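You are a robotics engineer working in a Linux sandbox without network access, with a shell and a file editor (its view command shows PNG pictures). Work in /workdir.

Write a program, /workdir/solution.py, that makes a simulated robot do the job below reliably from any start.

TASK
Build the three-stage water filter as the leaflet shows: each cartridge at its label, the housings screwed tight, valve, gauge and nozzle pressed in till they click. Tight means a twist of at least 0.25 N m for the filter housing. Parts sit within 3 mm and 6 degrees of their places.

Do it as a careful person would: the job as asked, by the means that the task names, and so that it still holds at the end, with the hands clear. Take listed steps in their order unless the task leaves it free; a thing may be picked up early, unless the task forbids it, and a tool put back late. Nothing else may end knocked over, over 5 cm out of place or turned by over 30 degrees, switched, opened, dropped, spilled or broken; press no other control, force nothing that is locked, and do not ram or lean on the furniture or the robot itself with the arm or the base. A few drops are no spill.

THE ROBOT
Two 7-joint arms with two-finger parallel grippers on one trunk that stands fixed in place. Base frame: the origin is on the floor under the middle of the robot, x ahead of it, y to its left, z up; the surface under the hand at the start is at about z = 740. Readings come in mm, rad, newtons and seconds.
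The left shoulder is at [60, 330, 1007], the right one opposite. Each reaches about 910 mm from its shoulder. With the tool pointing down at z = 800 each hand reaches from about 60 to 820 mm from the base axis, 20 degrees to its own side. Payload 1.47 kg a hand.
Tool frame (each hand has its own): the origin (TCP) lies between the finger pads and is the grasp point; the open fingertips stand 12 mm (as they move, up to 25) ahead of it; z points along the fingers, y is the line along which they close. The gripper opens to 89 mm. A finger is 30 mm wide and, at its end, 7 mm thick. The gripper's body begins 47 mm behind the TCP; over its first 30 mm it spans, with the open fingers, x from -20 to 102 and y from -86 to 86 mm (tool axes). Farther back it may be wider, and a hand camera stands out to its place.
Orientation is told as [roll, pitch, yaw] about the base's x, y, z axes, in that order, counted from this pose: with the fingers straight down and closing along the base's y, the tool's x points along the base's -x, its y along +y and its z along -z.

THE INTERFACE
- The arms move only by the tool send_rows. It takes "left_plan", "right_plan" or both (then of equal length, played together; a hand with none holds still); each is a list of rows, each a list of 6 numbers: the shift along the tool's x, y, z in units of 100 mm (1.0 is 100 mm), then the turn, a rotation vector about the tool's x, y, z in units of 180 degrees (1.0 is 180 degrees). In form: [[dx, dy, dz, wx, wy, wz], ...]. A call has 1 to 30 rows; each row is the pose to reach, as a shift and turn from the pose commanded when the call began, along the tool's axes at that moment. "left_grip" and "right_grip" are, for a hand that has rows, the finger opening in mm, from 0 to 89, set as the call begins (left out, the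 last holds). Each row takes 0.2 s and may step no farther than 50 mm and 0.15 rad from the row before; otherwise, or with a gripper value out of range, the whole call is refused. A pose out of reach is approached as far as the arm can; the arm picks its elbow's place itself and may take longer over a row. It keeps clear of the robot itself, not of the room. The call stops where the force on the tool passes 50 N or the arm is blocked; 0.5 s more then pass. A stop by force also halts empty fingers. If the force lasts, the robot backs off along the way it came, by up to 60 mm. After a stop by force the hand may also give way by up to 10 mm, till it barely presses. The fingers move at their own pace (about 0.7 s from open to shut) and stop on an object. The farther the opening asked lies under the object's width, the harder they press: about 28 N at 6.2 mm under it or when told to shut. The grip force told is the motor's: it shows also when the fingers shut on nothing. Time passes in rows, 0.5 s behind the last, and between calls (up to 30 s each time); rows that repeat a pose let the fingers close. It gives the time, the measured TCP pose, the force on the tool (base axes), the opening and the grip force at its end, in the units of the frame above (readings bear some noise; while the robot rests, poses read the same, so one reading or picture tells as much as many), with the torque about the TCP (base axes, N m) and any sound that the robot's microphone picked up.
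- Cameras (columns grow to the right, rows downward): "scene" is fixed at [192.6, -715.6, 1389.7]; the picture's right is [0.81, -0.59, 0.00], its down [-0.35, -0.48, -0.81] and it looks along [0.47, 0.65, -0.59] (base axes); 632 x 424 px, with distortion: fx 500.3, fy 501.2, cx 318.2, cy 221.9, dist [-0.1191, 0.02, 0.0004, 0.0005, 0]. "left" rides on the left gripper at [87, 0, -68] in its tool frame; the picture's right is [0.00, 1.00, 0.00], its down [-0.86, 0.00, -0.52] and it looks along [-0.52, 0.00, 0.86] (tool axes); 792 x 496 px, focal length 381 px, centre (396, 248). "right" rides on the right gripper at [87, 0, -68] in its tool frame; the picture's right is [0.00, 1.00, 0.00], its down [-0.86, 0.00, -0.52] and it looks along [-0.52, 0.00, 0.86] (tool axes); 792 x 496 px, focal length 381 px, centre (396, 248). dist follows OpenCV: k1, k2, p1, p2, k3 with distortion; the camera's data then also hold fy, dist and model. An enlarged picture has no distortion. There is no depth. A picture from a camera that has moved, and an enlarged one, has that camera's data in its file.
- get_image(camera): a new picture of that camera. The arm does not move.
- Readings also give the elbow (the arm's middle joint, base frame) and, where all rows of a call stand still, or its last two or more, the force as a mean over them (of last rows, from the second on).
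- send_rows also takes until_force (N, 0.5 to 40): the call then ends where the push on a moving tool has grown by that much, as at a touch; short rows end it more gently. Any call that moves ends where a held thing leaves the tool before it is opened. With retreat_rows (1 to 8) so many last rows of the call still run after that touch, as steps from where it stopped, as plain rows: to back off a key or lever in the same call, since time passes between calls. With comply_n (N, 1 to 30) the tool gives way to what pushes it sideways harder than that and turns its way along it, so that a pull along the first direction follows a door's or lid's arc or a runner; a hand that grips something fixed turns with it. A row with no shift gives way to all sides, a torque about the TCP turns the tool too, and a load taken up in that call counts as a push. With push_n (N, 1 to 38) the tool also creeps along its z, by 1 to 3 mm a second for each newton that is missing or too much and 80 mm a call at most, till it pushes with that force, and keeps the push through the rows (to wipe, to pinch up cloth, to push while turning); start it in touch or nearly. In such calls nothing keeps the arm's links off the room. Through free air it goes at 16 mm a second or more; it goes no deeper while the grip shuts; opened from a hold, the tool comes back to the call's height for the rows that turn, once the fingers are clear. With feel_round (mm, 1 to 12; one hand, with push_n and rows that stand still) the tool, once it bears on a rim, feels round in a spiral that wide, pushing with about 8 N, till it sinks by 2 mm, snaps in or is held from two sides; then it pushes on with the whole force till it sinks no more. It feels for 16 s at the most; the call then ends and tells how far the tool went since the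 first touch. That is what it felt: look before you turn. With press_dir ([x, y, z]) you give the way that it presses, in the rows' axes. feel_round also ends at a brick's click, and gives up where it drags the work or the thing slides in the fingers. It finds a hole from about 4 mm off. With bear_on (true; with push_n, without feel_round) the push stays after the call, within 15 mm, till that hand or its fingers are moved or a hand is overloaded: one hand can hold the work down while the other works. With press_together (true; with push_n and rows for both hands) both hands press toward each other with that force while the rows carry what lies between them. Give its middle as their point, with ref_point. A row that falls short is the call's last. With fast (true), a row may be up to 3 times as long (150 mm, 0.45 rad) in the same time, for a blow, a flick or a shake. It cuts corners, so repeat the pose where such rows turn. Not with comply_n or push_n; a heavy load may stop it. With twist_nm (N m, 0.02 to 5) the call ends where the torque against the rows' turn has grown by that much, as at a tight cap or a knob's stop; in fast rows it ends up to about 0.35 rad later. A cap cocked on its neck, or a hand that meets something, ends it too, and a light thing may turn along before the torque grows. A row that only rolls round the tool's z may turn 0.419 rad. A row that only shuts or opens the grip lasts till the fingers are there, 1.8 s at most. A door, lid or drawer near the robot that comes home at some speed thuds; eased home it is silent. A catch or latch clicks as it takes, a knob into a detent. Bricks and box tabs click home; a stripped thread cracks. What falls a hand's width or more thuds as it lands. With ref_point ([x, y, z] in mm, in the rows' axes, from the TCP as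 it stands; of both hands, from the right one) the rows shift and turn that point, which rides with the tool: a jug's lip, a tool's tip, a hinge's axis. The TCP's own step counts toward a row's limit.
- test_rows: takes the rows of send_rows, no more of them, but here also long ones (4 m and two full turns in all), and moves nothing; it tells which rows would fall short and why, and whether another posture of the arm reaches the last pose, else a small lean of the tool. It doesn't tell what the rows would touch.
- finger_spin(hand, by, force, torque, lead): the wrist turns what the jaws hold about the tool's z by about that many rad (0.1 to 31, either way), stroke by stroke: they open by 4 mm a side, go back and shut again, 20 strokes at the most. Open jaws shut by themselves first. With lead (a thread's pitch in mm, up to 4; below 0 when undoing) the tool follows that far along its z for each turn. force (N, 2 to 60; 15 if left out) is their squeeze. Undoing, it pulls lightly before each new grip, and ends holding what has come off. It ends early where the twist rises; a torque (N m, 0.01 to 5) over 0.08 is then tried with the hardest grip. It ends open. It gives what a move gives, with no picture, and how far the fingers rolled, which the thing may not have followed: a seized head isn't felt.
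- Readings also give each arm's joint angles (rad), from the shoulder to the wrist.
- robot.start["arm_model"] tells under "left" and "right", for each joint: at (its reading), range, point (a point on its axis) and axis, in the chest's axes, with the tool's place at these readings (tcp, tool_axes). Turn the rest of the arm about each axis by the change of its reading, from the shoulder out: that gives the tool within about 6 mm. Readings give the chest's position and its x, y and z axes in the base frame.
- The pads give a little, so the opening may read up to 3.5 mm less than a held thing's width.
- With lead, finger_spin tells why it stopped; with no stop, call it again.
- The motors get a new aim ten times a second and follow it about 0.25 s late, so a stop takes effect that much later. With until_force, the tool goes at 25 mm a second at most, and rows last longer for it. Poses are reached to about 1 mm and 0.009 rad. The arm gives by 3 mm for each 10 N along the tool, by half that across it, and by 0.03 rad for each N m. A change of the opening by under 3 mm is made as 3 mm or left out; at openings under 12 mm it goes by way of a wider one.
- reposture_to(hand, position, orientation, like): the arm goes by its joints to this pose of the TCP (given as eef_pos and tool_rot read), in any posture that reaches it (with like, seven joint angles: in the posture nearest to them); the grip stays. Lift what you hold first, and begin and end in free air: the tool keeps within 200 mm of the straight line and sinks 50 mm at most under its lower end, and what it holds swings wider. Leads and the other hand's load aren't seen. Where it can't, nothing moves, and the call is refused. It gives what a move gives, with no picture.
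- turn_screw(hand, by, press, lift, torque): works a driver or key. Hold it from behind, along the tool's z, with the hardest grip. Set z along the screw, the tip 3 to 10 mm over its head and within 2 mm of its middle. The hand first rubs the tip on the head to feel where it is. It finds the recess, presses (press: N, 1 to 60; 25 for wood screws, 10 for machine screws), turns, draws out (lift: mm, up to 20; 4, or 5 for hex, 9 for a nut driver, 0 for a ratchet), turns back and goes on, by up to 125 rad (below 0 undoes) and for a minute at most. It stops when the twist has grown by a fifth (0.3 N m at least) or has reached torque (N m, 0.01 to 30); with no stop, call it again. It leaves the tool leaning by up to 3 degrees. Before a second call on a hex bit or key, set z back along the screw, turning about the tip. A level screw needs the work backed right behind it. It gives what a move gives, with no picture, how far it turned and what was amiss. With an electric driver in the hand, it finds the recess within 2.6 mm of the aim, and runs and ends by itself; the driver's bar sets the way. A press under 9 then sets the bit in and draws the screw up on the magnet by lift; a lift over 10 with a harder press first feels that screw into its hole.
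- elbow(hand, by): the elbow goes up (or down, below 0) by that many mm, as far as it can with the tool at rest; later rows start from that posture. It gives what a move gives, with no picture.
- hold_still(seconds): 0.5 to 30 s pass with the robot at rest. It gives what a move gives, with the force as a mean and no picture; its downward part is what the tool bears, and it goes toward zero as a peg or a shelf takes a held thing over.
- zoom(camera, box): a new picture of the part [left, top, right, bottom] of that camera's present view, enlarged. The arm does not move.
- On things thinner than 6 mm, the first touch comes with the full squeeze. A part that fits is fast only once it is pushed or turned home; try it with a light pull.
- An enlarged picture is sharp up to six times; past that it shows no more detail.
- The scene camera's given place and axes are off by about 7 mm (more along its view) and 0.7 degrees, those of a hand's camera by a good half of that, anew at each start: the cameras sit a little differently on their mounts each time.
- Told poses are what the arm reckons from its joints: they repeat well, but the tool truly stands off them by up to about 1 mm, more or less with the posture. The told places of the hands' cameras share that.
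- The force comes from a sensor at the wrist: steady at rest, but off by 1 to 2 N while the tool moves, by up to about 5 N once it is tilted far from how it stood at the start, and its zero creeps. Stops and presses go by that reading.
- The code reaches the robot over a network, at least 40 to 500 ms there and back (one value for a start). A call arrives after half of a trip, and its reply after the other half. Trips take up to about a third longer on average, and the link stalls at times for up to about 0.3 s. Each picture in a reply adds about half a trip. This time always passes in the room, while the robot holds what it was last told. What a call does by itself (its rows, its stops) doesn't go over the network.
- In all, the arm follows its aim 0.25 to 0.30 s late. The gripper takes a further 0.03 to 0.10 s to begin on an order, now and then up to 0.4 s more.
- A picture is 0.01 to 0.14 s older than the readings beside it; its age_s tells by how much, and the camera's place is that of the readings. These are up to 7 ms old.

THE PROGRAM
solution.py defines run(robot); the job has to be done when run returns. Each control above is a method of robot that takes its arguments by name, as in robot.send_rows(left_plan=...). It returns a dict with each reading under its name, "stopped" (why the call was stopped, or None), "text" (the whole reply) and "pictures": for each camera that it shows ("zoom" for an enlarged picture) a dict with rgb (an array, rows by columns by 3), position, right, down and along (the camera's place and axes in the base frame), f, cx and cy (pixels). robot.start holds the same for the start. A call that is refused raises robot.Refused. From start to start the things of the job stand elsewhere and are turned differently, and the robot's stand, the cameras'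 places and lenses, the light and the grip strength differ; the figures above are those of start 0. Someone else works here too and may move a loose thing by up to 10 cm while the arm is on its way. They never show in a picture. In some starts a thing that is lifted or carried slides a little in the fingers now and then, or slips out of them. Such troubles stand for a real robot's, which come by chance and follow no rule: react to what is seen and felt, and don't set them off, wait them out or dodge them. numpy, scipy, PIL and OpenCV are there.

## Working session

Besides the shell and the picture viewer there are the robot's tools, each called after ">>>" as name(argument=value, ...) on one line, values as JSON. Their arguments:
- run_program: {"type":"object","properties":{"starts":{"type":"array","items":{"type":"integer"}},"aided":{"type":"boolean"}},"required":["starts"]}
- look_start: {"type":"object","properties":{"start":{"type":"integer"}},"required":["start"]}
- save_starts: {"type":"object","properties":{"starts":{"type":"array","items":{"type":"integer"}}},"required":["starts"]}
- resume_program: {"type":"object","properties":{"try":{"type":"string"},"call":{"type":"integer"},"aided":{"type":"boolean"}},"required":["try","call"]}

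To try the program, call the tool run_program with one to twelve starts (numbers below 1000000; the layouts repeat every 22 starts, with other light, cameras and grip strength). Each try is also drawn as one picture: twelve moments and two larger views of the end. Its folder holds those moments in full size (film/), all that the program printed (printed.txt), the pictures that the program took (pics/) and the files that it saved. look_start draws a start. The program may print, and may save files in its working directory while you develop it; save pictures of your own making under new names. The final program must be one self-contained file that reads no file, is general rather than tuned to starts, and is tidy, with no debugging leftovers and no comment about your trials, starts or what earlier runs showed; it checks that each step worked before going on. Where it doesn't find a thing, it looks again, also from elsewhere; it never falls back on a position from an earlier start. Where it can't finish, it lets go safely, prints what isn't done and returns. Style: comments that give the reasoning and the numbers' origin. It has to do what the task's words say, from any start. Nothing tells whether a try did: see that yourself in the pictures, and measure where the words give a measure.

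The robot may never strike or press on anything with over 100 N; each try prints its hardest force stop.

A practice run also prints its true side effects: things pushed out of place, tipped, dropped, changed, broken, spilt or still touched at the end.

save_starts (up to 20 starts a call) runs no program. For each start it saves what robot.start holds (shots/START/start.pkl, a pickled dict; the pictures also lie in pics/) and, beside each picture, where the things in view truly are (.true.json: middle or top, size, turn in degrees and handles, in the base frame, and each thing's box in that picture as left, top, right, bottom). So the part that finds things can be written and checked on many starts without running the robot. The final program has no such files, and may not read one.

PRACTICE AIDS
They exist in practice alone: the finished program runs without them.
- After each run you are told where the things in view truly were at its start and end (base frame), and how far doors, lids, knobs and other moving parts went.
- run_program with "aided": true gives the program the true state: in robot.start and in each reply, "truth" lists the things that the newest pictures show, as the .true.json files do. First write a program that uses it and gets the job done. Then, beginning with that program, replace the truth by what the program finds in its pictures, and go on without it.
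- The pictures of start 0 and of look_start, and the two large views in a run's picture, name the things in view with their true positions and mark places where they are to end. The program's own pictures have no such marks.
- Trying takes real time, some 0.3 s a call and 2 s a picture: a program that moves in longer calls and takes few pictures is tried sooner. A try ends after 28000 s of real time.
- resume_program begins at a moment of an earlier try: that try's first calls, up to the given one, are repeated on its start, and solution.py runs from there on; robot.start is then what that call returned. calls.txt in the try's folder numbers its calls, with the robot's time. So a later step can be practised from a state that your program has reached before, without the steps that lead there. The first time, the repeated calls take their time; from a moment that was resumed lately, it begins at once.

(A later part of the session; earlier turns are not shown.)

```bash
cd /workdir && cat src/p3_kin.py src/p4_vision.py
```

```text
# ---------------------------------------------------------------------------
# The arms: kinematics, and the commands of the robot in base-frame poses.
# ---------------------------------------------------------------------------

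TOOL_DOWN = np.diag([-1.0, 1.0, -1.0])  # the tool's axes where roll, pitch and yaw read zero
JOINT_RESERVE = 0.1    # plans stay this far from the joints' ends, to leave room for corrections
LEAST_EASE = 0.1       # reached with the elbow some 10 mm short of its full stretch
WRIST_BEND = (-1.2, 2.3)  # joint 6: beyond these the hand folds onto the forearm
WILLING = np.array([1, 1, 0.3, 1, 0.6, 1, 1])  # joint 3 swings the elbow aside, so it is spared


def axis_turns(axis, angles):
    """Rotation matrices about one axis, by Rodrigues' formula."""
    k = np.cross(np.eye(3), axis)
    return np.eye(3) + np.sin(angles)[:, None, None] * k + (1 - np.cos(angles))[:, None, None] * (k @ k)


class Chain:
    """The kinematics of one arm, for many postures at once."""

    def __init__(self, model, chest):
        self.zero, self.limits = np.array(model["at"]), np.array(model["range"])
        self.points = apply(chest, model["point"])
        self.axes = unit(np.array(model["axis"]) @ chest[:3, :3].T)
        self.tool = chest @ pose(Rotation.from_matrix(np.array(model["tool_axes"]).T).as_matrix(), model["tcp"])
        self.shoulder = self.points[0]

    def forward(self, joints):
        """The tool's poses, and a point on and the direction of each joint's axis."""
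        joints = np.atleast_2d(joints)
        frames = np.tile(np.eye(4), (len(joints), 1, 1))
        points, axes = [], []
        for i, (point, axis) in enumerate(zip(self.points, self.axes)):
            points.append(frames[:, :3, :3] @ point + frames[:, :3, 3])
            axes.append(frames[:, :3, :3] @ axis)
            frames[:, :3, :3] = frames[:, :3, :3] @ axis_turns(axis, joints[:, i] - self.zero[i])
            frames[:, :3, 3] = points[-1] - frames[:, :3, :3] @ point
        return frames @ self.tool, np.stack(points, 1), np.stack(axes, 1)

    def slopes(self, joints):
        """The tool's poses and how each joint moves it; 300 mm weigh as much as one radian."""
        tools, points, axes = self.forward(joints)
        return tools, np.concatenate([np.cross(axes, tools[:, None, :3, 3] - points) / 300, axes], 2)

    def solve(self, targets, seeds=None):
        """Postures for tool poses, and which of them are fit for use."""
        targets = np.reshape(targets, (-1, 4, 4))
        joints = self.first_guess(targets) if seeds is None else np.array(np.broadcast_to(seeds, (len(targets), 7)))
        busy = np.arange(len(targets))
        for _ in range(30):
            tools, slopes = self.slopes(joints[busy])
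            error = np.hstack([(targets[busy, :3, 3] - tools[:, :3, 3]) / 300, Rotation.from_matrix(
                targets[busy, :3, :3] @ tools[:, :3, :3].transpose(0, 2, 1)).as_rotvec()])
            far = np.linalg.norm(error, axis=1) > 1e-3
            busy = busy[far]
            if not len(busy):
                break
            slopes = slopes[far] * WILLING[:, None]
            step = WILLING * np.linalg.solve(slopes @ slopes.transpose(0, 2, 1) + 1e-3 * np.eye(7),
                                             slopes @ error[far, :, None])[..., 0]
            joints[busy] += step / np.maximum(1, np.abs(step).max(1, keepdims=True) / 0.4)
            joints[busy, 3] = np.maximum(joints[busy, 3], 0.4)
        if seeds is None:
            joints[:, 6] = wrap(joints[:, 6])
        good = ((joints > self.limits[:, 0] + JOINT_RESERVE) & (joints < self.limits[:, 1] - JOINT_RESERVE)).all(1)
        good &= (joints[:, 5] > WRIST_BEND[0]) & (joints[:, 5] < WRIST_BEND[1])
        good &= self.ease(joints) > LEAST_EASE
        good[busy] = False
        return joints, good

    def first_guess(self, targets):
        """The elbow straight above the line from shoulder to wrist, far from the table."""
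        wrist = targets[:, :3, 3] - 250 * targets[:, :3, 2] - self.shoulder
        joints = np.tile([0, 0.3, 0, 1.5, 0, 1.2, 0], (len(targets), 1)).astype(float)
        joints[:, 0] = np.arctan2(wrist[:, 1], wrist[:, 0]) * self.axes[0, 2]
        # The last joint only rolls the tool, so it is set at once and not searched for.
        tools, _, axes = self.forward(joints)
        joints[:, 6] = np.arctan2((np.cross(tools[:, :3, 0], targets[:, :3, 0]) * axes[:, 6]).sum(1),
                                  (tools[:, :3, 0] * targets[:, :3, 0]).sum(1))
        return joints

    def ease(self, joints):
        """How readily the tool moves in its hardest direction: zero in a singular posture."""
        return np.linalg.svd(self.slopes(joints)[1], compute_uv=False)[:, -1]

# ---------------------------------------------------------------------------
# Seeing. Colours suggest where a thing may be; its model's edges, matched with
# the edges in the pictures, then say whether and exactly where it is there.
# ---------------------------------------------------------------------------

FAINT = 5.0  # grey levels per pixel: an edge this steep counts half; the grain makes about 1.5
TRIALS = np.random.default_rng(0).normal(size=(2500, 6)) * (np.arange(2500) > 0)[:, None]
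CELL = 4.0   # mm, of the plan of the table on which colours are gathered


def ramp(values, zero, one):
    return np.clip((values - zero) / (one - zero), 0, 1)


def twist(x):
    return shift(*x[:3]) @ turn(*x[3:])


class View:
    """One picture of a hand's camera."""

    def __init__(self, picture, arm):
        self.arm, self.tool, self.opening = arm, arm.pose, round(arm.opening)
        axes = np.column_stack([picture[name] for name in ("right", "down", "along")])
        self.told = pose(Rotation.from_matrix(axes).as_matrix(), picture["position"])
        self.focal, self.centre = picture["f"], np.array([picture["cx"], picture["cy"]]) - 0.5
        rgb = cv2.GaussianBlur(picture["rgb"].astype(np.float32), (0, 0), 0.8)
        # Most of what is not strongly coloured is the grey table, which gives light and colour cast away.
        some = rgb[::4, ::4].reshape(-1, 3)
        plain = some[(some.min(1) > 0.78 * some.max(1)) & (some.max(1) > 70)]
        rgb /= np.median(plain, axis=0) if len(plain) > 300 else 130
        self.size = rgb.shape[1::-1]
        self.colours = self.sort_colours(rgb)
        grey = rgb.mean(2, keepdims=True)
        vivid = 75 * (grey + 1.5 * (rgb - grey))  # edges between colours are trusted more than those of shadows
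        self.slopes = [cv2.Sobel(vivid, -1, *order, scale=1 / 8) for order in ((1, 0), (0, 1))]
        self.align()

    @staticmethod
    def sort_colours(rgb):
        """How well each pixel passes for each colour. The table is (1, 1, 1); the bounds are
        those between which the parts stay from deep shade to glare."""
        light = rgb.mean(2)
        warm, cold = ((rgb[..., i] - rgb[..., 1]) / (3 * light + 0.1) for i in (0, 2))
        hue, depth = np.degrees(np.arctan2(cold, warm)), np.hypot(warm, cold)
        plain = ramp(depth, 0.09, 0.05)
        contrast = cv2.morphologyEx(light, cv2.MORPH_GRADIENT, np.ones((5, 5)))

        def hues(low, high, least):
            return ramp(hue, low - 7, low) * ramp(hue, high + 7, high) * ramp(depth, least / 2, least)

        colours = {"blue": hues(95, 145, 0.11), "red": hues(-15, 12, 0.13), "orange": hues(-50, -24, 0.2),
                   "wood": hues(-64, -32, 0.07) * ramp(depth, 0.26, 0.19),
                   "white": plain * ramp(light, 1.1, 1.35), "dark": plain * ramp(light, 0.85, 0.6),
                   "busy": plain * ramp(contrast, 0.15, 0.45), "table": ramp(depth, 0.07, 0.04) * ramp(light, 0.3, 0.5)}
        return {name: (255 * share).astype(np.uint8) for name, share in colours.items()}

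    def align(self):
        """Takes on the camera's mounting as it is known now."""
        self.frame = self.told @ self.arm.mounting
        self.back, self.eye = inverse(self.frame), self.frame[:3, 3]
        self.free = 1 - self.outline(fingers(self.opening), self.tool, 4)

    def project(self, points):
        local = apply(self.back, points)
        return self.centre + self.focal * local[:, :2] / np.maximum(local[:, 2:], 1), local[:, 2]

    def outline(self, solids, where, margin):
        """The pixels that solids cover, and `margin` pixels round them."""
        mask = np.zeros(self.size[::-1], np.uint8)
        for solid in solids:
            pixels, depth = self.project(apply(where, solid.edges(apply(inverse(where), self.eye), 6)[0]))
            if (depth > 10).sum() > 2:
                cv2.fillConvexPoly(mask, cv2.convexHull(pixels[depth > 10].round().astype(np.int32)), 1)
        return cv2.dilate(mask, np.ones((2 * margin + 1,) * 2))

    def sample(self, image, pixels):
        pixels = np.float32(pixels).reshape(len(pixels), -1, 2)
        return cv2.remap(image, pixels, None, cv2.INTER_LINEAR)

    def sees(self, points, things=()):
        pixels, depth = self.project(points)
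        seen = (depth > 20) & (pixels > 4).all(1) & (pixels < np.array(self.size) - 5).all(1)
        seen[seen] = self.free[tuple(pixels[seen, ::-1].round().astype(int).T)] > 0
        for thing in things:
            seen[seen] = ~thing.hides(points[seen], self.eye)
        return seen

    def on_plan(self, image, height, corner, cells):
        """An image of this view as it falls on a level plane, in cells from `corner` on."""
        lens = np.array([[self.focal, 0, self.centre[0]], [0, self.focal, self.centre[1]], [0, 0, 1]])
        plane = np.array([[CELL, 0, corner[0]], [0, CELL, corner[1]], [0, 0, height], [0, 0, 1]])
        return cv2.warpPerspective(image, lens @ self.back[:3] @ plane, tuple(cells),
                                   flags=cv2.WARP_INVERSE_MAP | cv2.INTER_LINEAR)


class Edges:
    """A thing's visible edges in one view, and what the picture shows across each of their points."""

    def __init__(self, thing, view, others):
        self.view = view
        step = max(1.5, thing.kind.radius / 40, 4 * np.linalg.norm(thing.middle - view.eye) / view.focal)
        points, tangents = visible_edges(thing.kind.solids, apply(inverse(thing.pose), view.eye), step)
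        points = apply(thing.pose, points)
        seen = view.sees(points, others)
        self.points, tangents = points[seen], tangents[seen] @ thing.pose[:3, :3].T
        self.pixels, depth = view.project(self.points)
        motion = (view.focal * view.back[:2, :3] - (self.pixels - view.centre)[..., None] * view.back[2, :3])
        motion /= depth[:, None, None]
        self.normals = unit((motion @ tangents[..., None])[..., 0])[:, ::-1] * (1, -1)
        self.pixels_per_mm = (self.normals[:, None] @ motion)[:, 0]

    def slopes(self, frame):
        """By how many pixels each point moves across its edge with a twist in the given frame."""
        linear = self.pixels_per_mm @ frame[:3, :3]
        return np.hstack([linear, np.cross(apply(inverse(frame), self.points), linear)])

    def crests(self, reach):
        """For each point and each pixel up to `reach` across its edge: how clear an edge runs
        there alongside it (0 to 1), and its exact distance."""
        offsets = np.arange(-reach - 1, reach + 2)
        if not len(self.points):
            return np.zeros((2, 0, 2 * reach + 1))
        spots = self.pixels[:, None] + offsets[:, None] * self.normals[:, None]
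        gx, gy = (self.view.sample(image, spots) for image in self.view.slopes)
        nx, ny = self.normals.T[..., None, None]
        across = np.linalg.norm(gx * nx + gy * ny, axis=2)
        steep = np.maximum(across - 2 * np.linalg.norm(gx * ny - gy * nx, axis=2), 0)[:, 1:-1]
        before, here, after = across[:, :-2], across[:, 1:-1], across[:, 2:]
        clear = ((here >= before) & (here > after)) * steep ** 2 / (steep ** 2 + FAINT ** 2)
        return clear, offsets[1:-1] + np.clip((after - before) / np.maximum(4 * here - 2 * (before + after), 1e-6), -0.5, 0.5)

    def nearest(self, reach):
        """The distance to the best edge within `reach` of each point, and its weight."""
        clear, distance = self.crests(reach)
        best = (clear * np.exp(-0.5 * (distance / (0.6 * reach)) ** 2)).argmax(1)[:, None]
        return np.take_along_axis(distance, best, 1)[:, 0], np.take_along_axis(clear, best, 1)[:, 0]


def best_views(thing, views, others, count=3):
    """The views that show a thing largest."""
    some = thing.skin[::len(thing.kind.skin) // 30]
    worth = [view.sees(some, others).mean() / np.linalg.norm(thing.middle - view.eye) for view in views]
    return [views[i] for i in np.argsort(worth)[::-1][:count] if worth[i] > 0.3 * max(worth)]


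def robust_step(slopes, distances, weights, so_far, scale):
    """A least-squares step, in units of the prior's spread, that ignores stray edges. As the
    errors of neighbouring points go together, each counts as if it were 2 pixels unsure."""
    step = np.zeros(len(so_far))
    for _ in range(5):
        weighted = slopes.T * weights / (1 + ((distances - slopes @ step) / scale) ** 2) / 2 ** 2
        step = np.linalg.solve(weighted @ slopes + np.eye(len(step)), weighted @ distances - so_far)
    return step


def fit(thing, views, others, doubt, frame=None, rough=False):
    """Moves a thing's pose onto its edges in the views. `doubt` is the spread of the pose so far,
    as a twist in `frame` (if left out: the base's axes, at the thing's middle)."""
    frame = shift(*thing.middle) if frame is None else frame
    start, doubt, total = inverse(frame) @ thing.pose, np.array(doubt, float), np.zeros(6)
    others = [other for other in others if other is not thing]
    # First all points vote on many trial poses: that is not misled by highlights and stripes.
    for share, reach in ((1, 0),) if rough else ((1, 0), (0.35, 0), (0, 3), (0, 2)):
        edges = [Edges(thing, view, others) for view in views]
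        if sum(len(e.points) for e in edges) < 10:
            return
        slopes = np.vstack([e.slopes(frame @ shift(*total[:3] * doubt[:3])) for e in edges]) * doubt
        if share:
            blur = share * np.percentile(np.linalg.norm(slopes, axis=1), 80)
            reach = int(min(2.5 * blur, 50)) + 2
            clear = np.vstack([e.crests(reach)[0] for e in edges])
            width = max(1.5, 0.3 * blur)
            votes = grey_dilation(clear, structure=-(np.arange(-int(width), int(width) + 1)[None] / (width + 1)) ** 2)
            trials, few = share * TRIALS * (doubt > 0), slice(None, None, len(slopes) // 250 + 1)
            places = np.clip(np.rint(slopes[few] @ trials.T).astype(int) + reach, 0, 2 * reach)
            tally = np.take_along_axis(votes[few], places, 1).mean(0) - 0.005 * ((total + trials) ** 2).sum(1)
            total = total + trials[tally.argmax()]
        else:
            distances, weights = (np.concatenate(part) for part in zip(*(e.nearest(reach) for e in edges)))
            total = total + robust_step(slopes, distances, weights, total, reach / 3)
        thing.pose = frame @ twist(total * doubt) @ start


def likeness(thing, views, others):
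    """How well the views bear a thing out, by edges and by colours (each 0 to 1), or None if too
    little of it is in sight."""
    others = [other for other in others if other is not thing]
    marks = thing.kind.marks(thing.pose)
    edges, colours = [], {colour: [] for colour in marks}
    for view in views:
        distances, weights = Edges(thing, view, others).nearest(3)
        edges += list(weights * ramp(np.abs(distances), 2.5, 1))
        for colour, points in marks.items():
            points = points[view.sees(points, [thing, *others])]
            if len(points):
                colours[colour] += list(view.sample(view.colours[colour], view.project(points)[0])[:, 0] / 255)
    colours = [np.mean(shares) for shares in colours.values() if len(shares) > 5]
    return (np.mean(edges), np.mean(colours)) if len(edges) > 15 and colours else None


def merit(thing, views, others):
    edges, colours = likeness(thing, views, others) or (0, 0)
    return edges * math.sqrt(colours)


def calibrate(arms, manifold, views):
    """Finds how the hands' cameras really sit, from views of the manifold from several sides.
    The priors are the 4 mm and 0.4 degrees by which their mountings are said to be off."""
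    doubt = np.array([(4, 4, 4, 0.007, 0.007, 0.007)] * len(arms) + [(10, 10, 0, 0, 0, 0.03)])
    total, frame = np.zeros(doubt.size), manifold.pose
    for reach in (16, 12, 8, 6, 4, 3, 2, 2):
        edges = [Edges(manifold, view, ()) for view in views]
        slopes = np.vstack([np.hstack([-e.slopes(e.view.frame) * (e.view.arm is arm) for arm in arms]
                                      + [e.slopes(manifold.pose)]) for e in edges])
        distances, weights = (np.concatenate(part) for part in zip(*(e.nearest(reach) for e in edges)))
        total += robust_step(slopes * doubt.ravel(), distances, weights, total, reach / 3)
        twists = total.reshape(-1, 6) * doubt
        manifold.pose = frame @ twist(twists[-1])
        for arm, error in zip(arms, twists):
            arm.mounting = twist(error)
        for view in views:
            view.align()


class Plan:
    """The colours that several views show over a part of the table, seen from above."""

    def __init__(self, views, known, low, high):
        self.views, self.known = views, known
        self.corner = np.array(low, float)
        self.cells = np.ceil((np.array(high) - low) / CELL).astype(int)
        self.pictures, self.levels = {}, {}

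    def unexplained(self, view, colour):
        """The pixels of a colour, leaving out those that known things account for."""
        if (view, colour) not in self.pictures:
            counts = view.free.copy()
            for thing in self.known:
                solids = [s for s in thing.kind.solids if s.colour == colour or colour == "busy"
                          or thing.kind in (LEAFLET, RING) and colour != "wood"]
                if solids:
                    counts &= 1 - view.outline(solids, thing.pose, 3)
            self.pictures[view, colour] = np.dstack([view.colours[colour] * counts / np.float32(255), counts])
        return self.pictures[view, colour]

    def share(self, colour, height):
        """For each cell, the share of the views that show a colour at that height above it."""
        level = 8 * round(height / 8)
        if (colour, level) not in self.levels:
            both = sum(view.on_plan(self.unexplained(view, colour), level, self.corner, self.cells) for view in self.views)
            self.levels[colour, level] = both[..., 0] / (both[..., 1] + 0.3)
        return self.levels[colour, level]

    def table(self):
        """The outline of the table's top: the largest grey patch."""
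        grey = cv2.morphologyEx(np.uint8(self.share("table", TABLE) > 0.55), cv2.MORPH_OPEN, np.ones((7, 7)))
        patch = max(cv2.findContours(grey, cv2.RETR_EXTERNAL, cv2.CHAIN_APPROX_SIMPLE)[0], key=cv2.contourArea)
        return np.float32(cv2.convexHull(patch)[:, 0] * CELL + self.corner)

    def suspects(self, kind, rest, period, table):
        """Poses in one kind of rest at which a thing's colours show, the likeliest first."""
        allowed = np.zeros(self.cells[::-1], np.uint8)
        cv2.fillConvexPoly(allowed, np.int32((table - self.corner) / CELL), 1)
        allowed = cv2.erode(allowed, np.ones((5, 5)))
        found, marks = [], kind.marks(shift(z=TABLE) @ rest)
        for yaw in np.arange(0, period - 0.01, rad(5 if kind.radius > 100 else 15)) if period else (0,):
            tally = allowed
            for colour, points in marks.items():
                points = apply(turn(z=yaw), np.random.default_rng(0).permutation(points)[:30])
                tally = tally * sum(np.roll(self.share(colour, z), (-round(y / CELL), -round(x / CELL)), (0, 1))
                                    for x, y, z in points) / len(points)
            rows, columns = np.nonzero((tally == cv2.dilate(tally, np.ones((7, 7)))) & (tally > 0.2 * tally.max()))
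            found += [(tally[r, c], (c, r), yaw) for r, c in zip(rows, columns)]
        for _, cell, yaw in sorted(found, reverse=True)[:150]:
            yield shift(*self.corner + CELL * np.array(cell), TABLE) @ turn(z=yaw) @ rest

    def possible(self, thing):
        """Whether a thing would have something to rest on, and not be inside another."""
        skin = thing.skin
        gaps = np.array([other.distance(skin) for other in self.known] + [skin[:, 2] - TABLE])
        return gaps.min() < 4 and (gaps < -2).mean(1).max() < 0.35

    def search(self, kind, table):
        """The best match for a kind of thing that is not one of the known things, and its merit."""
        tried = []
        for rest, period in kind.rests:
            turning = (0.03 if kind.radius > 100 else 0.12) * bool(period)
            things = (Thing(kind, where) for where in self.suspects(kind, rest, period, table))
            for thing in itertools.islice(filter(self.possible, things), 16 if period else 8):
                views = best_views(thing, self.views, self.known, 2)
                fit(thing, views, self.known, (5, 5, 0, 0, 0, turning), rough=True)
                tried.append((merit(thing, views, self.known), thing, turning))
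        best = 0, None
        for _, thing, turning in sorted(tried, key=lambda entry: -entry[0])[:5]:
            views = best_views(thing, self.views, self.known, 4)
            fit(thing, views, self.known, (2, 2, 0, 0, 0, turning / 2))
            best = max(best, (merit(thing, views, self.known), thing), key=lambda pair: pair[0])
        return best
```

```bash
cd /workdir && for f in dev/lib.py dev/t1.py dev/t2.py dev/t3.py dev/xlib.py dev/e7.py dev/tab.py dev/ringlib.py dev/e4.py dev/e5.py dev/e6.py; do echo "#### $f"; cat $f; done; ls runs | tail -30; ls shots/0 shots/0/pics
```

```text
#### dev/lib.py
import sys,pickle,time,glob,os
sys.path.insert(0,'/workdir/dev')
from sheet import sheet
PARTS=sorted(glob.glob('/workdir/src/p*.py'))
exec(compile(''.join(open(p).read() for p in PARTS),'/workdir/v/all.py','exec')); open('/workdir/v/all.py','w').write(''.join(open(p).read() for p in PARTS))
np.set_printoptions(precision=2,suppress=True,linewidth=170)
def load(n):
    L=pickle.load(open(f'/workdir/data/s{n}.pkl','rb')); T={}
    for l in L:
        for t in l[4] or []: T[(t['name'],tuple(t['centre']))]=t
    return L[:-1],L[-1][3],list(T.values())
class FakeArm:
    def __init__(s,h): s.name=h; s.mounting=np.eye(4)
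def views_of(L):
    arms={h:FakeArm(h) for h in('left','right')}; V=[]
    for tag,h,p,r,_ in L:
        a=arms[h]; a.pose=pose(Rotation.from_euler('xyz',r[h+'_tool_rot']).as_matrix()@TOOL_DOWN,r[h+'_eef_pos']); a.opening=r[h+'_grip_width']
        v=View(p,a); v.tag=tag; v.rgb=p['rgb']; V.append(v)
    return arms,V
def draw(v,things,crop=None,zoom=1):
    im=np.ascontiguousarray(v.rgb[...,::-1]).copy()
    if zoom!=1: im=cv2.resize(im,None,fx=zoom,fy=zoom,interpolation=cv2.INTER_CUBIC)
    for t in things:
        e=Edges(t,v,[o for o in things if o is not t]); d,w=e.nearest(3)
        for u,dd,ww in zip(e.pixels,d,w):
            u=(u+.5)*zoom-.5; cv2.circle(im,(int(u[0]*16),int(u[1]*16)),14,(0,255,0) if ww>.4 and abs(dd)<1.5 else (255,0,255),-1,cv2.LINE_AA,4)
    if crop is not None:
        c=(v.project(np.array([crop[0]]))[0][0]*zoom).astype(int); h=crop[1]
        im=cv2.copyMakeBorder(im,2*h,2*h,2*h,2*h,0); c=np.clip(c,-h,np.array(v.size)*zoom+h-1).astype(int)+2*h; im=im[c[1]-h:c[1]+h,c[0]-h:c[0]+h].copy()
    return im
#### dev/t1.py
exec(open('/workdir/dev/lib.py').read())
ORDER=[LEAFLET,HOLDER,FITTING_BLOCK,TUBE_BLOCK,RING,RING,RING,*CARTRIDGES.values(),HOUSING,HOUSING,HOUSING,VALVE,GAUGE,TUBE,TUBE,TUBE,NOZZLE]
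def world(n,verbose=True):
    t0=time.time(); L,st,T=load(n); arms,V=views_of(L); S=[v for v in V if v.tag=='survey']
    LOW,HIGH=(150,-1050),(1150,1050)
    P=Plan(S,[],LOW,HIGH); table=P.table(); m,M=P.search(MANIFOLD,table); s=f'{n}: M {m:.2f}'
    calibrate(list(arms.values()),M,V); s+=f' -> {M.pose[:2,3].round(1)} {math.degrees(yaw_of(M.pose)):.1f} {likeness(M,V,[])[0]:.2f}'
    known=[M]
    for k in ORDER:
        m,t=Plan(S,known,LOW,HIGH).search(k,table)
        if t is None: s+=f' {k.name[:6]}:NONE'; continue
        known.append(t); c=[np.linalg.norm(np.array(x['centre'])-t.middle) for x in T if x['name']==k.name]
        e=min(c) if c else -1
        s+=f' {k.name[0]}{k.name.split()[-1][0]}{100*m:.0f}'+(f'({e:.0f}!)' if e>3 else '')
    print(s,f'{time.time()-t0:.0f}s',flush=True)
    pickle.dump(([(t.kind.name,t.pose) for t in known],table,{h:a.mounting for h,a in arms.items()}),open(f'/workdir/data/w{n}.pkl','wb'))
    return V,known
if __name__=='__main__':
    for n in map(int,sys.argv[1:]): V,known=world(n)
    sheet([draw(v,known) for v in (V[2],V[6],V[8],V[-1])],'/workdir/v/a.png',cols=2,scale=1)
#### dev/t2.py
exec(open('/workdir/dev/lib.py').read())
KINDS={k.name:k for k in [MANIFOLD,LEAFLET,HOLDER,FITTING_BLOCK,TUBE_BLOCK,RING,TUBE,*CARTRIDGES.values(),HOUSING,VALVE,GAUGE,NOZZLE]}
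def state(n):
    L,st,T=load(n); arms,V=views_of(L); K,table,m=pickle.load(open(f'/workdir/data/w{n}.pkl','rb'))
    for h in arms: arms[h].mounting=m[h]
    for v in V: v.align()
    return V,[Thing(KINDS[k],p) for k,p in K],table,T,st
#### dev/t3.py
exec(open('/workdir/dev/t2.py').read())
ims=[]
for n in (0,4,9,12,15,18):
    V,K,table,T,st=state(n); K=[k for k in K if k.kind not in(TUBE,NOZZLE)]
    for t in K:
        if t.kind is HOUSING and min(np.linalg.norm(t.middle-x['centre']) for x in T if 'hous' in x['name'])>20:
            f=Thing(HOUSING,t.pose@shift(z=14)@turn(y=math.pi)); O=[k for k in K if k is not t]
            vs=best_views(t,V[:8],O,4); fit(f,vs,O,(2,2,0,0,0,.05)); print(n,np.round([likeness(t,[v],O) for v in vs],2).tolist(),np.round([likeness(f,[v],O) for v in vs],2).tolist())
            ims+=[draw(vs[0],[t],(t.pose[:3,3],190),2),draw(vs[0],[f],(t.pose[:3,3],190),2)]
sheet(ims,'v/a.png',cols=4)
#### dev/xlib.py
import pickle
class XArm:
    def __init__(s,bot,h):
        s.bot,s.h=bot,h; st=bot.r.start
        s.chain=Chain(bot.model[h],pose(None,st['chest position']))
    @property
    def pose(s): r=s.bot.last; return pose(Rotation.from_euler('xyz',r[s.h+'_tool_rot']).as_matrix()@TOOL_DOWN,r[s.h+'_eef_pos'])
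    @property
    def q(s): return np.array(s.bot.last[s.h+'_joint angles'])
    def say(s,tag):
        r=s.bot.last; h=s.h
        print(tag,'t',r['time'],r[h+'_eef_pos'],'F',r[h+'_wrist_force'],'T',r[h+'_ft_torque'],'w',r[h+'_grip_width'],r[h+'_grip_force'],'|',(r['stopped'] or '')[:75],[l for l in r['text'].split('\n') if not l.startswith(('left_','right_','chest','time','left joints','right joints','stopped'))] or '')
    def rows(s,T,grip=None,**kw):
        b=inverse(s.pose); a={s.h+'_plan':[[float(x) for x in np.r_[(b@t)[:3,3]/100,rotation_vector(b@t)/math.pi]] for t in T]}
        if grip is not None: a[s.h+'_grip']=float(grip)
        s.bot.last=s.bot.r.send_rows(**a,**kw); return s.bot.last
    def line(s,T,step=35,hold=0,**kw):
        P=s.pose; d=inverse(P)@T; w=rotation_vector(d); n=min(30-hold,max(1,math.ceil(max(np.linalg.norm(d[:3,3])/step,np.linalg.norm(w)/0.12))))
        return s.rows([P@shift(*d[:3,3]*i/n)@turn(*w*i/n) for i in range(1,n+1)]+[T]*hold,**kw)
    def by(s,x=0,y=0,z=0,**kw): return s.line(shift(x,y,z)@s.pose,**kw)
    def grip(s,w): return s.rows([s.pose],grip=w)
    def rep(s,T):
        q,ok=s.chain.solve(T); assert ok[0],q
        s.bot.last=s.bot.r.reposture_to(hand=s.h,position=[float(x) for x in T[:3,3]],orientation=[float(x) for x in Rotation.from_matrix(T[:3,:3]@TOOL_DOWN).as_euler('xyz')],like=[float(x) for x in q[0]])
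    def shot(s,name,z=None,c=(396,248)):
        R=s.bot.r
        r=R.zoom(camera=s.h,box=[int(c[0]-396/z),int(c[1]-248/z),int(c[0]+396/z),int(c[1]+248/z)]) if z else R.get_image(camera=s.h)
        pic=r['pictures']['zoom' if z else s.h]
        s.bot.log.append((name,s.h,pic,{k:v for k,v in s.bot.last.items() if k not in('pictures','truth','text')},r.get('truth')))
        return r
class XBot:
    def __init__(s,r):
        s.r=r; s.last=r.start; s.log=[]; s.model=r.start.get('arm_model') or pickle.load(open('/workdir/shots/0/start.pkl','rb'))['arm_model']
        s.L=XArm(s,'left'); s.R=XArm(s,'right')
    def truth(s,name,r=None):
        print('  TRUTH',[(t['name'],t['centre'],t['yaw'],t['tilt']) for t in (r or s.last).get('truth',[]) if name in t['name']])
    def save(s): pickle.dump(s.log,open('log.pkl','wb'))
def down(x,y,z,yaw=180,tilt=0):
    """camera toward yaw-180; tilt>0 puts the camera on the upper side"""
    return shift(x,y,z)@turn(z=rad(yaw))@pose(TOOL_DOWN)@turn(y=rad(tilt))
#### dev/e7.py
def run(robot):
    b=XBot(robot)
    CAM=np.array([87,0,-68.]); 
    def look(A,eye,yaw,tilt,tag):
        T=down(0,0,0,yaw,tilt); T=shift(*(np.array(eye)-T[:3,:3]@CAM))@T
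        q,ok=A.chain.solve(T)
        if not ok[0]: print('skip',A.h,tag,q.round(2)); return False
        try: A.rep(T)
        except robot.Refused as e: print('refused',tag,e); return False
        b.last=robot.hold_still(seconds=0.5); A.shot(tag)
        if np.abs(A.q-q[0]).max()>0.1: print('joints differ',tag,(A.q-q[0]).round(2))
        return True
    def park(A): A.rep(down(250,480 if A.h=='left' else -480,1130))
    try:
        for A in (b.L,b.R): A.by(z=max(0,1110-A.pose[2,3])); park(A)
        for A,s in((b.L,1),(b.R,-1)):
            for x,y in((480,560),(780,520),(780,170),(480,170)): look(A,(x,s*y,1200),180,31,'survey')
            park(A)
        acc=0;cnt=0
        for _,h,p,_,_ in b.log:
            F=pose(np.column_stack([p['right'],p['down'],p['along']]),p['position']); K=np.array([[p['f'],0,p['cx']],[0,p['f'],p['cy']],[0,0,1]])
            H=K@inverse(F)[:3]@np.array([[4,0,200],[0,4,-900],[0,0,770],[0,0,1.]]); im=p['rgb'].astype(np.float32)
            m=np.dstack([(im[...,2]>1.5*im[...,0]+10),np.ones(im.shape[:2])]).astype(np.float32)
            acc=acc+cv2.warpPerspective(m,H,(220,450),flags=cv2.WARP_INVERSE_MAP|cv2.INTER_LINEAR)
        n,lab,st,c=cv2.connectedComponentsWithStats((acc[...,0]/(acc[...,1]+.3)>.5).astype(np.uint8)); k=1+st[1:,4].argmax(); M=c[k]*4+(200,-900); print('manifold',M.round())
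        for A,s in((b.L,1),(b.R,-1)):
            for yaw,tilt in((180,45),(260,0),(180,0),(100,0)):
                T=down(0,0,0,yaw,tilt); d=T[:3,:3]@np.array([-.518,0,.855])
                look(A,np.r_[M+(0,s*50),770]-270*d,yaw,tilt,'calib')
            A.by(z=80); park(A)
    finally:
        b.log.append(('start',None,None,{k:v for k,v in robot.start.items() if k!='pictures'},None)); b.save()
#### dev/tab.py
import json,glob,math,numpy as np,pickle
def truth(n):
    out={}
    for c in('scene','left','right'):
        for t in json.load(open(f'/workdir/shots/{n}/pics/000_{c}.true.json'))['things']:
            out[(t['name'],tuple(t['centre']))]=t
    return list(out.values())
if __name__=='__main__':
  for n in range(22):
    T=truth(n); s=''
    for key,ab in(('ring','R'),('tube','T'),('cartr','C'),('housing','H'),('valve','V'),('gauge','G'),('nozzle','N')):
        L=[t for t in T if key in t['name'] and 'block' not in t['name']]
        s+=' '+ab+':'+','.join('%d%s'%(math.hypot(t['centre'][0]-60,abs(t['centre'][1])-330),'' if t['tilt']<5 else '_' ) for t in L)
    print(n,s)
  print({t['name'] for n in range(22) for t in truth(n)})
  st=pickle.load(open('/workdir/shots/0/start.pkl','rb')); print(st['arm_model']['left']['range'])
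#### dev/ringlib.py
def tipof(w): return 12+math.sqrt(55**2-(35.5-(89-w)/2)**2)-42
class Rig:
    def __init__(s,robot):
        s.r=robot; s.b=XBot(robot); s.R=R=s.b.R
        old=R.rows
        def rows(*a,**k):
            r=old(*a,**k)
            if r['stopped'] and 'left the tool' not in r['stopped'] and 'asked' not in r['stopped']: R.say('!!')
            return r
        R.rows=rows
        s.b.L.rep(down(300,450,1100)); R.rep(down(596,-309,900,188)); s.ring(np.zeros(2))
    def post(s,i):
        a=rad(s.h['yaw']); return np.array(s.h['centre'][:2])+(i-1)*90*np.array([-math.sin(a),math.cos(a)])
    def ring(s,p,tag=None):
        r=(s.R.shot(tag,2,(396,330)) if tag else s.r.get_image(camera='right'))['truth']
        t=min((t for t in r if 'ring' in t['name']),key=lambda t:np.linalg.norm(np.array(t['centre'])[:2]-p[:2]))
        s.h=([t for t in r if 'holder' in t['name']] or [s.h])[0]
        return np.array(t['centre']),t['tilt']
    def state(s):
        l=s.b.last; return (l['right_eef_pos'][2],l['right_grip_width'],l['right_grip_force'],l['right_wrist_force'][2])
    def ready(s,i):
        R=s.R
        for n in range(3):
            R.line(down(*s.post(i),850,188),grip=68); c,t=s.ring(s.post(i)); d=c[:2]-s.post(i)
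            if abs(c[2]-760)<.5 and min(t,180-t)<=1: return c
            if np.linalg.norm(d)>16 or n==2: return None
            yaw=(math.degrees(math.atan2(d[1],d[0]))+90-98)%180+98
            R.line(down(*s.post(i),800,yaw),grip=89); R.line(down(*s.post(i),765,yaw),step=10); R.line(down(*s.post(i),772,yaw),grip=57); R.grip(70); R.by(z=50)
    def carry_drop(s,i,boss=False,w=27):
        R=s.R
        R.by(z=30); R.line(down(*s.post(i),860,188)); R.by(x=-80); R.by(x=80)
        c,t=s.ring(s.post(i)); rel=apply(inverse(R.pose),c); held=c[2]>800
        if not held: return f'LOST {(c[:2]-s.post(i)).round()} {t}'
        out=f'HELD rel {rel.round(1)} tilt {t} {s.state()[1:3]}'
        post,top=(np.array([640,-30+88*(i-1)]),784) if boss else (s.post(i),761)
        d=(R.pose[:3,3]-c)[:2]
        R.line(down(*(post+d),850,188)); R.line(down(*(post+d),top+1.5+tipof(w),188),step=12,hold=1); R.grip(64); R.by(z=60)
        c,t=s.ring(post); return out+f' -> {(c-np.r_[post,772 if boss else 760]).round()} {t}'
#### dev/e4.py
def run(robot):
    g=Rig(robot); R=g.R
    V=[('roll',53,10,6),('push',),('roll',53,14,7),('push',),('roll',53.5,10,7),('push',),('roll',52.5,12,6),('push',),('roll',53,8,6),('push',),('roll',53,12,8),('push',)]
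    try:
      for k,m in enumerate(V):
        i=k%3; c=g.ready(i)
        if c is None: continue
        x,y=c[:2]; T=down(x,y,776.5,188); u,v=T[:3,0],T[:3,1]; post=np.r_[g.post(i),0]
        if m[0]=='roll':
            R.line(down(x,y,800,188),step=25,grip=66); R.line(T,step=8,hold=1); R.grip(m[1])
            pivot=c+26*v; ax=np.cross(UP,v)
            P=[shift(*(pivot+m[3]*v*max(0,2*s-1)))@turn(*ax*rad(m[2])*min(1,1.5*s))@shift(*-pivot)@T for s in np.linspace(0,1,9)[1:]]
            R.rows(P); s1=g.state(); R.grip(72)
        else:
            at=lambda r,z: down(*(post+(40-r)*v+(z+tipof(80))*UP),188)
            R.line(at(33,780),step=25,grip=80); R.line(at(33,752),step=8,hold=1); R.line(at(27,752.5),step=3)
            R.rows([at(27-6.5*s,752.5+9.3*s) for s in np.linspace(0,1,7)[1:]]); s1=g.state()
        R.by(z=50)
        c,t=g.ring(g.post(i)); off=c[:2]-g.post(i); t=min(t,180-t)
        out=f'{k} {m} {s1} cocked {off.round()} z {c[2]} tilt {t} holder {(g.post(i)-post[:2]).round()}'
        if 4<t and np.linalg.norm(off)<20:
            e=np.r_[unit(off),0]; yaw=(math.degrees(math.atan2(e[1],e[0]))+90-98)%180+98
            p=c-23.6*math.cos(rad(t))*e
            R.line(down(p[0],p[1],805,yaw),step=15,grip=20); R.line(down(p[0],p[1],761.3+tipof(9),yaw),step=5,hold=1); R.grip(0)
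            R.by(z=12,step=3); R.by(z=60)
            c,t=g.ring(g.post(i)); rel=apply(inverse(R.pose),c); out+=f' rel {rel.round(1)} tilt {t} {g.state()[1]}'
            if c[2]>800:
                post,top=g.post(i),761
                dd=(R.pose[:3,3]-c)[:2]
                R.line(down(*(post+dd),top+30+tipof(9),yaw),step=15); R.line(down(*(post+dd),top+tipof(9),yaw),step=3,until_force=2); R.grip(20); R.by(z=60)
        print(out)
    finally: g.b.save()
#### dev/e5.py
def tipof(w): return 12+math.sqrt(55**2-(35.5-(89-w)/2)**2)-42
def run(robot):
    b=XBot(robot); R=b.R; L=b.L
    def tr(A,name,tag,z=None):
        r=A.shot(tag,z,(396,300)); T=[(t['centre'],t['yaw'],t['tilt']) for t in r['truth'] if name in t['name']]; print('   ',T); return T[0] if T else None
    try:
        L.rep(down(300,450,1100))
        zdir=np.array([math.cos(rad(174)),math.sin(rad(174)),0]); O=pose(np.column_stack([np.cross(UP,zdir),UP,zdir]),np.array([894.5,-244.8,749.5])-33*zdir)
        G=down(894.5,-244.8,749.5,174,50)@shift(10,0,5.3-tipof(19))
        R.rep(shift(z=90)@G@shift(z=-30)); R.grip(40); R.line(shift(z=25)@G); tr(R,'nozzle','pre'); R.line(G,step=6,until_force=8); R.grip(0); R.say('grip')
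        R.by(z=90); tr(R,'nozzle','lifted'); H=inverse(G)@O
        opts=[]
        for psi in range(0,360,15):
            T=shift(640,-198,786)@turn(z=rad(psi))@inverse(H); q,ok=R.chain.solve([T,shift(z=100)@T])
            if ok.all(): opts.append((psi,T,q[0])); print(psi,T[:3,2].round(2),q[0].round(2))
        psi,T,q=min(opts,key=lambda o:abs(o[2][4])+abs(o[2][5]-1.2)-2*o[1][1,2])
        R.rep(shift(z=100)@T); R.line(shift(z=12)@T); c,yaw,tilt=tr(R,'nozzle','hover')
        ax=np.array(c[:2])-10.2*np.array([math.cos(rad(yaw)),math.sin(rad(yaw))]); print('axis',ax,psi)
        R.by(640-ax[0],-198-ax[1],0); tr(R,'nozzle','hover2',2)
        R.by(z=-28,step=2,until_force=4); R.say('down'); tr(R,'nozzle','down',2)
    finally: b.save()
#### dev/e6.py
def run(robot):
    b=XBot(robot); R=b.R; L=b.L
    def tr(A,name,tag,z=None):
        r=A.shot(tag,z,(396,300)); T=[(t['centre'],t['yaw'],t['tilt']) for t in r['truth'] if name in t['name']]; print('   ',T); return T[0] if T else None
    try:
        R.grip(40); tr(R,'nozzle','open',2); R.line(R.pose@shift(z=-70)); tr(R,'nozzle','back')
        # from above: closing axis square to the spout; camera away from the housing
        G=down(640,-198,781.5+34+10,180,0)
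        R.rep(shift(z=110)@G); R.line(shift(z=60)@G); tr(R,'nozzle','above')
        R.line(G,step=8,until_force=5); R.say('at'); R.grip(0); R.say('grip'); tr(R,'nozzle','held')
        for i in range(3):
            R.line(R.pose@turn(z=-rad(15)),twist_nm=0.5); R.say('twist'); tr(R,'nozzle','tw')
        R.rows([R.pose]*20,push_n=20); R.say('push'); tr(R,'nozzle','pushed')
        for i in range(3):
            R.line(R.pose@turn(z=-rad(14)),twist_nm=0.5); R.say('twist'); tr(R,'nozzle','tw')
    finally: b.save()
022_start0
022_start66
023_start44
024_start44
025_start44
026_start44
027_start44
028_start44
029_start5
029_start8
030_start0
030_start1
030_start10
030_start11
030_start2
030_start3
030_start4
030_start6
030_start7
030_start9
031_start12
031_start13
031_start14
031_start15
031_start16
031_start17
031_start18
031_start19
031_start20
031_start21
shots/0:
pics
start.pkl

shots/0/pics:
000_left.json
000_left.png
000_left.true.json
000_right.json
000_right.png
000_right.true.json
000_scene.json
000_scene.png
000_scene.true.json
```

View /workdir/start0/pics/000_scene.png

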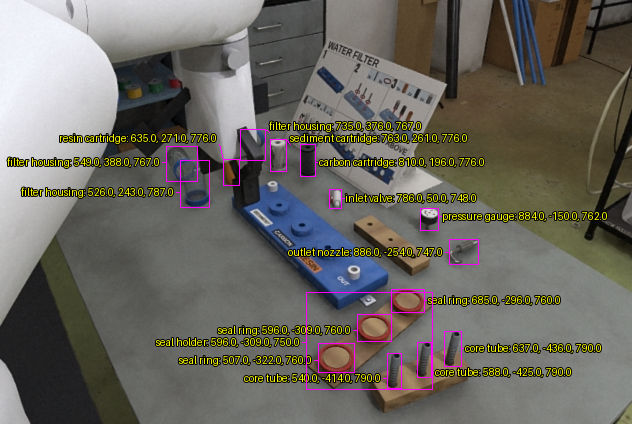

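```bash
cd /workdir && export OMP_NUM_THREADS=1 && time python dev/t1.py 3 && cat dev/sheet.py && ls runs/030_start0 runs/030_start0/* | head -50 && cat runs/030_start0/calls.txt | head -20
```

```text
3: M 0.58 -> [638.3 -30.4] -90.1 0.75 ll56(3!) sh66 fb79 tb58 sr78 sr78 sr76 sc75 cc51 rc74 fh46 fh42 fh34 iv47 pg61 ct39 ct18(661!) ct17(751!) on39 21s
import cv2,numpy as np,pickle,sys
def sheet(ims,out,cols=2,scale=1,labels=None):
    ims=[cv2.resize(i,None,fx=scale,fy=scale,interpolation=cv2.INTER_AREA) if scale!=1 else i.copy() for i in ims]
    H=max(i.shape[0] for i in ims);W=max(i.shape[1] for i in ims)
    rows=(len(ims)+cols-1)//cols
    S=np.zeros((rows*H,cols*W,3),np.uint8)
    for k,i in enumerate(ims):
        if labels: cv2.putText(i,str(labels[k]),(4,16),0,0.55,(0,255,255),1,cv2.LINE_AA)
        S[k//cols*H:k//cols*H+i.shape[0],k%cols*W:k%cols*W+i.shape[1]]=i
    cv2.imwrite(out,S)
runs/030_start0/calls.txt
runs/030_start0/film.png
runs/030_start0/log.pkl
runs/030_start0/printed.txt
runs/030_start0/solution.py

runs/030_start0:
calls.txt
film
film.png
log.pkl
pics
printed.txt
solution.py

runs/030_start0/film:
00_0s.png
01_6s.png
02_17s.png
03_24s.png
04_29s.png
05_40s.png
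06_47s.png
07_59s.png
08_67s.png
09_72s.png
10_84s.png
11_89s.png

runs/030_start0/pics:
000_left.json
000_left.png
000_right.json
000_right.png
000_scene.json
000_scene.png
009_left.json
009_left.png
013_left.json
013_left.png
016_left.json
016_left.png
020_left.json
020_left.png
025_right.json
025_right.png
029_right.json
029_right.png
032_right.json
032_right.png
1 1.5 s send_rows
2 4.8 s reposture_to
3 6.1 s send_rows
4 9.4 s reposture_to
5 11.4 s reposture_to
6 12.7 s hold_still
7 13.0 s get_image
8 15.3 s reposture_to
9 16.6 s hold_still
10 16.9 s get_image
11 19.8 s reposture_to
12 21.1 s hold_still
13 21.4 s get_image
14 23.8 s reposture_to
15 25.1 s hold_still
16 25.4 s get_image
17 29.0 s reposture_to
18 30.9 s reposture_to
19 32.2 s hold_still
20 32.5 s get_image
real	0m22.226s
user	0m22.615s
sys	0m0.792s
```

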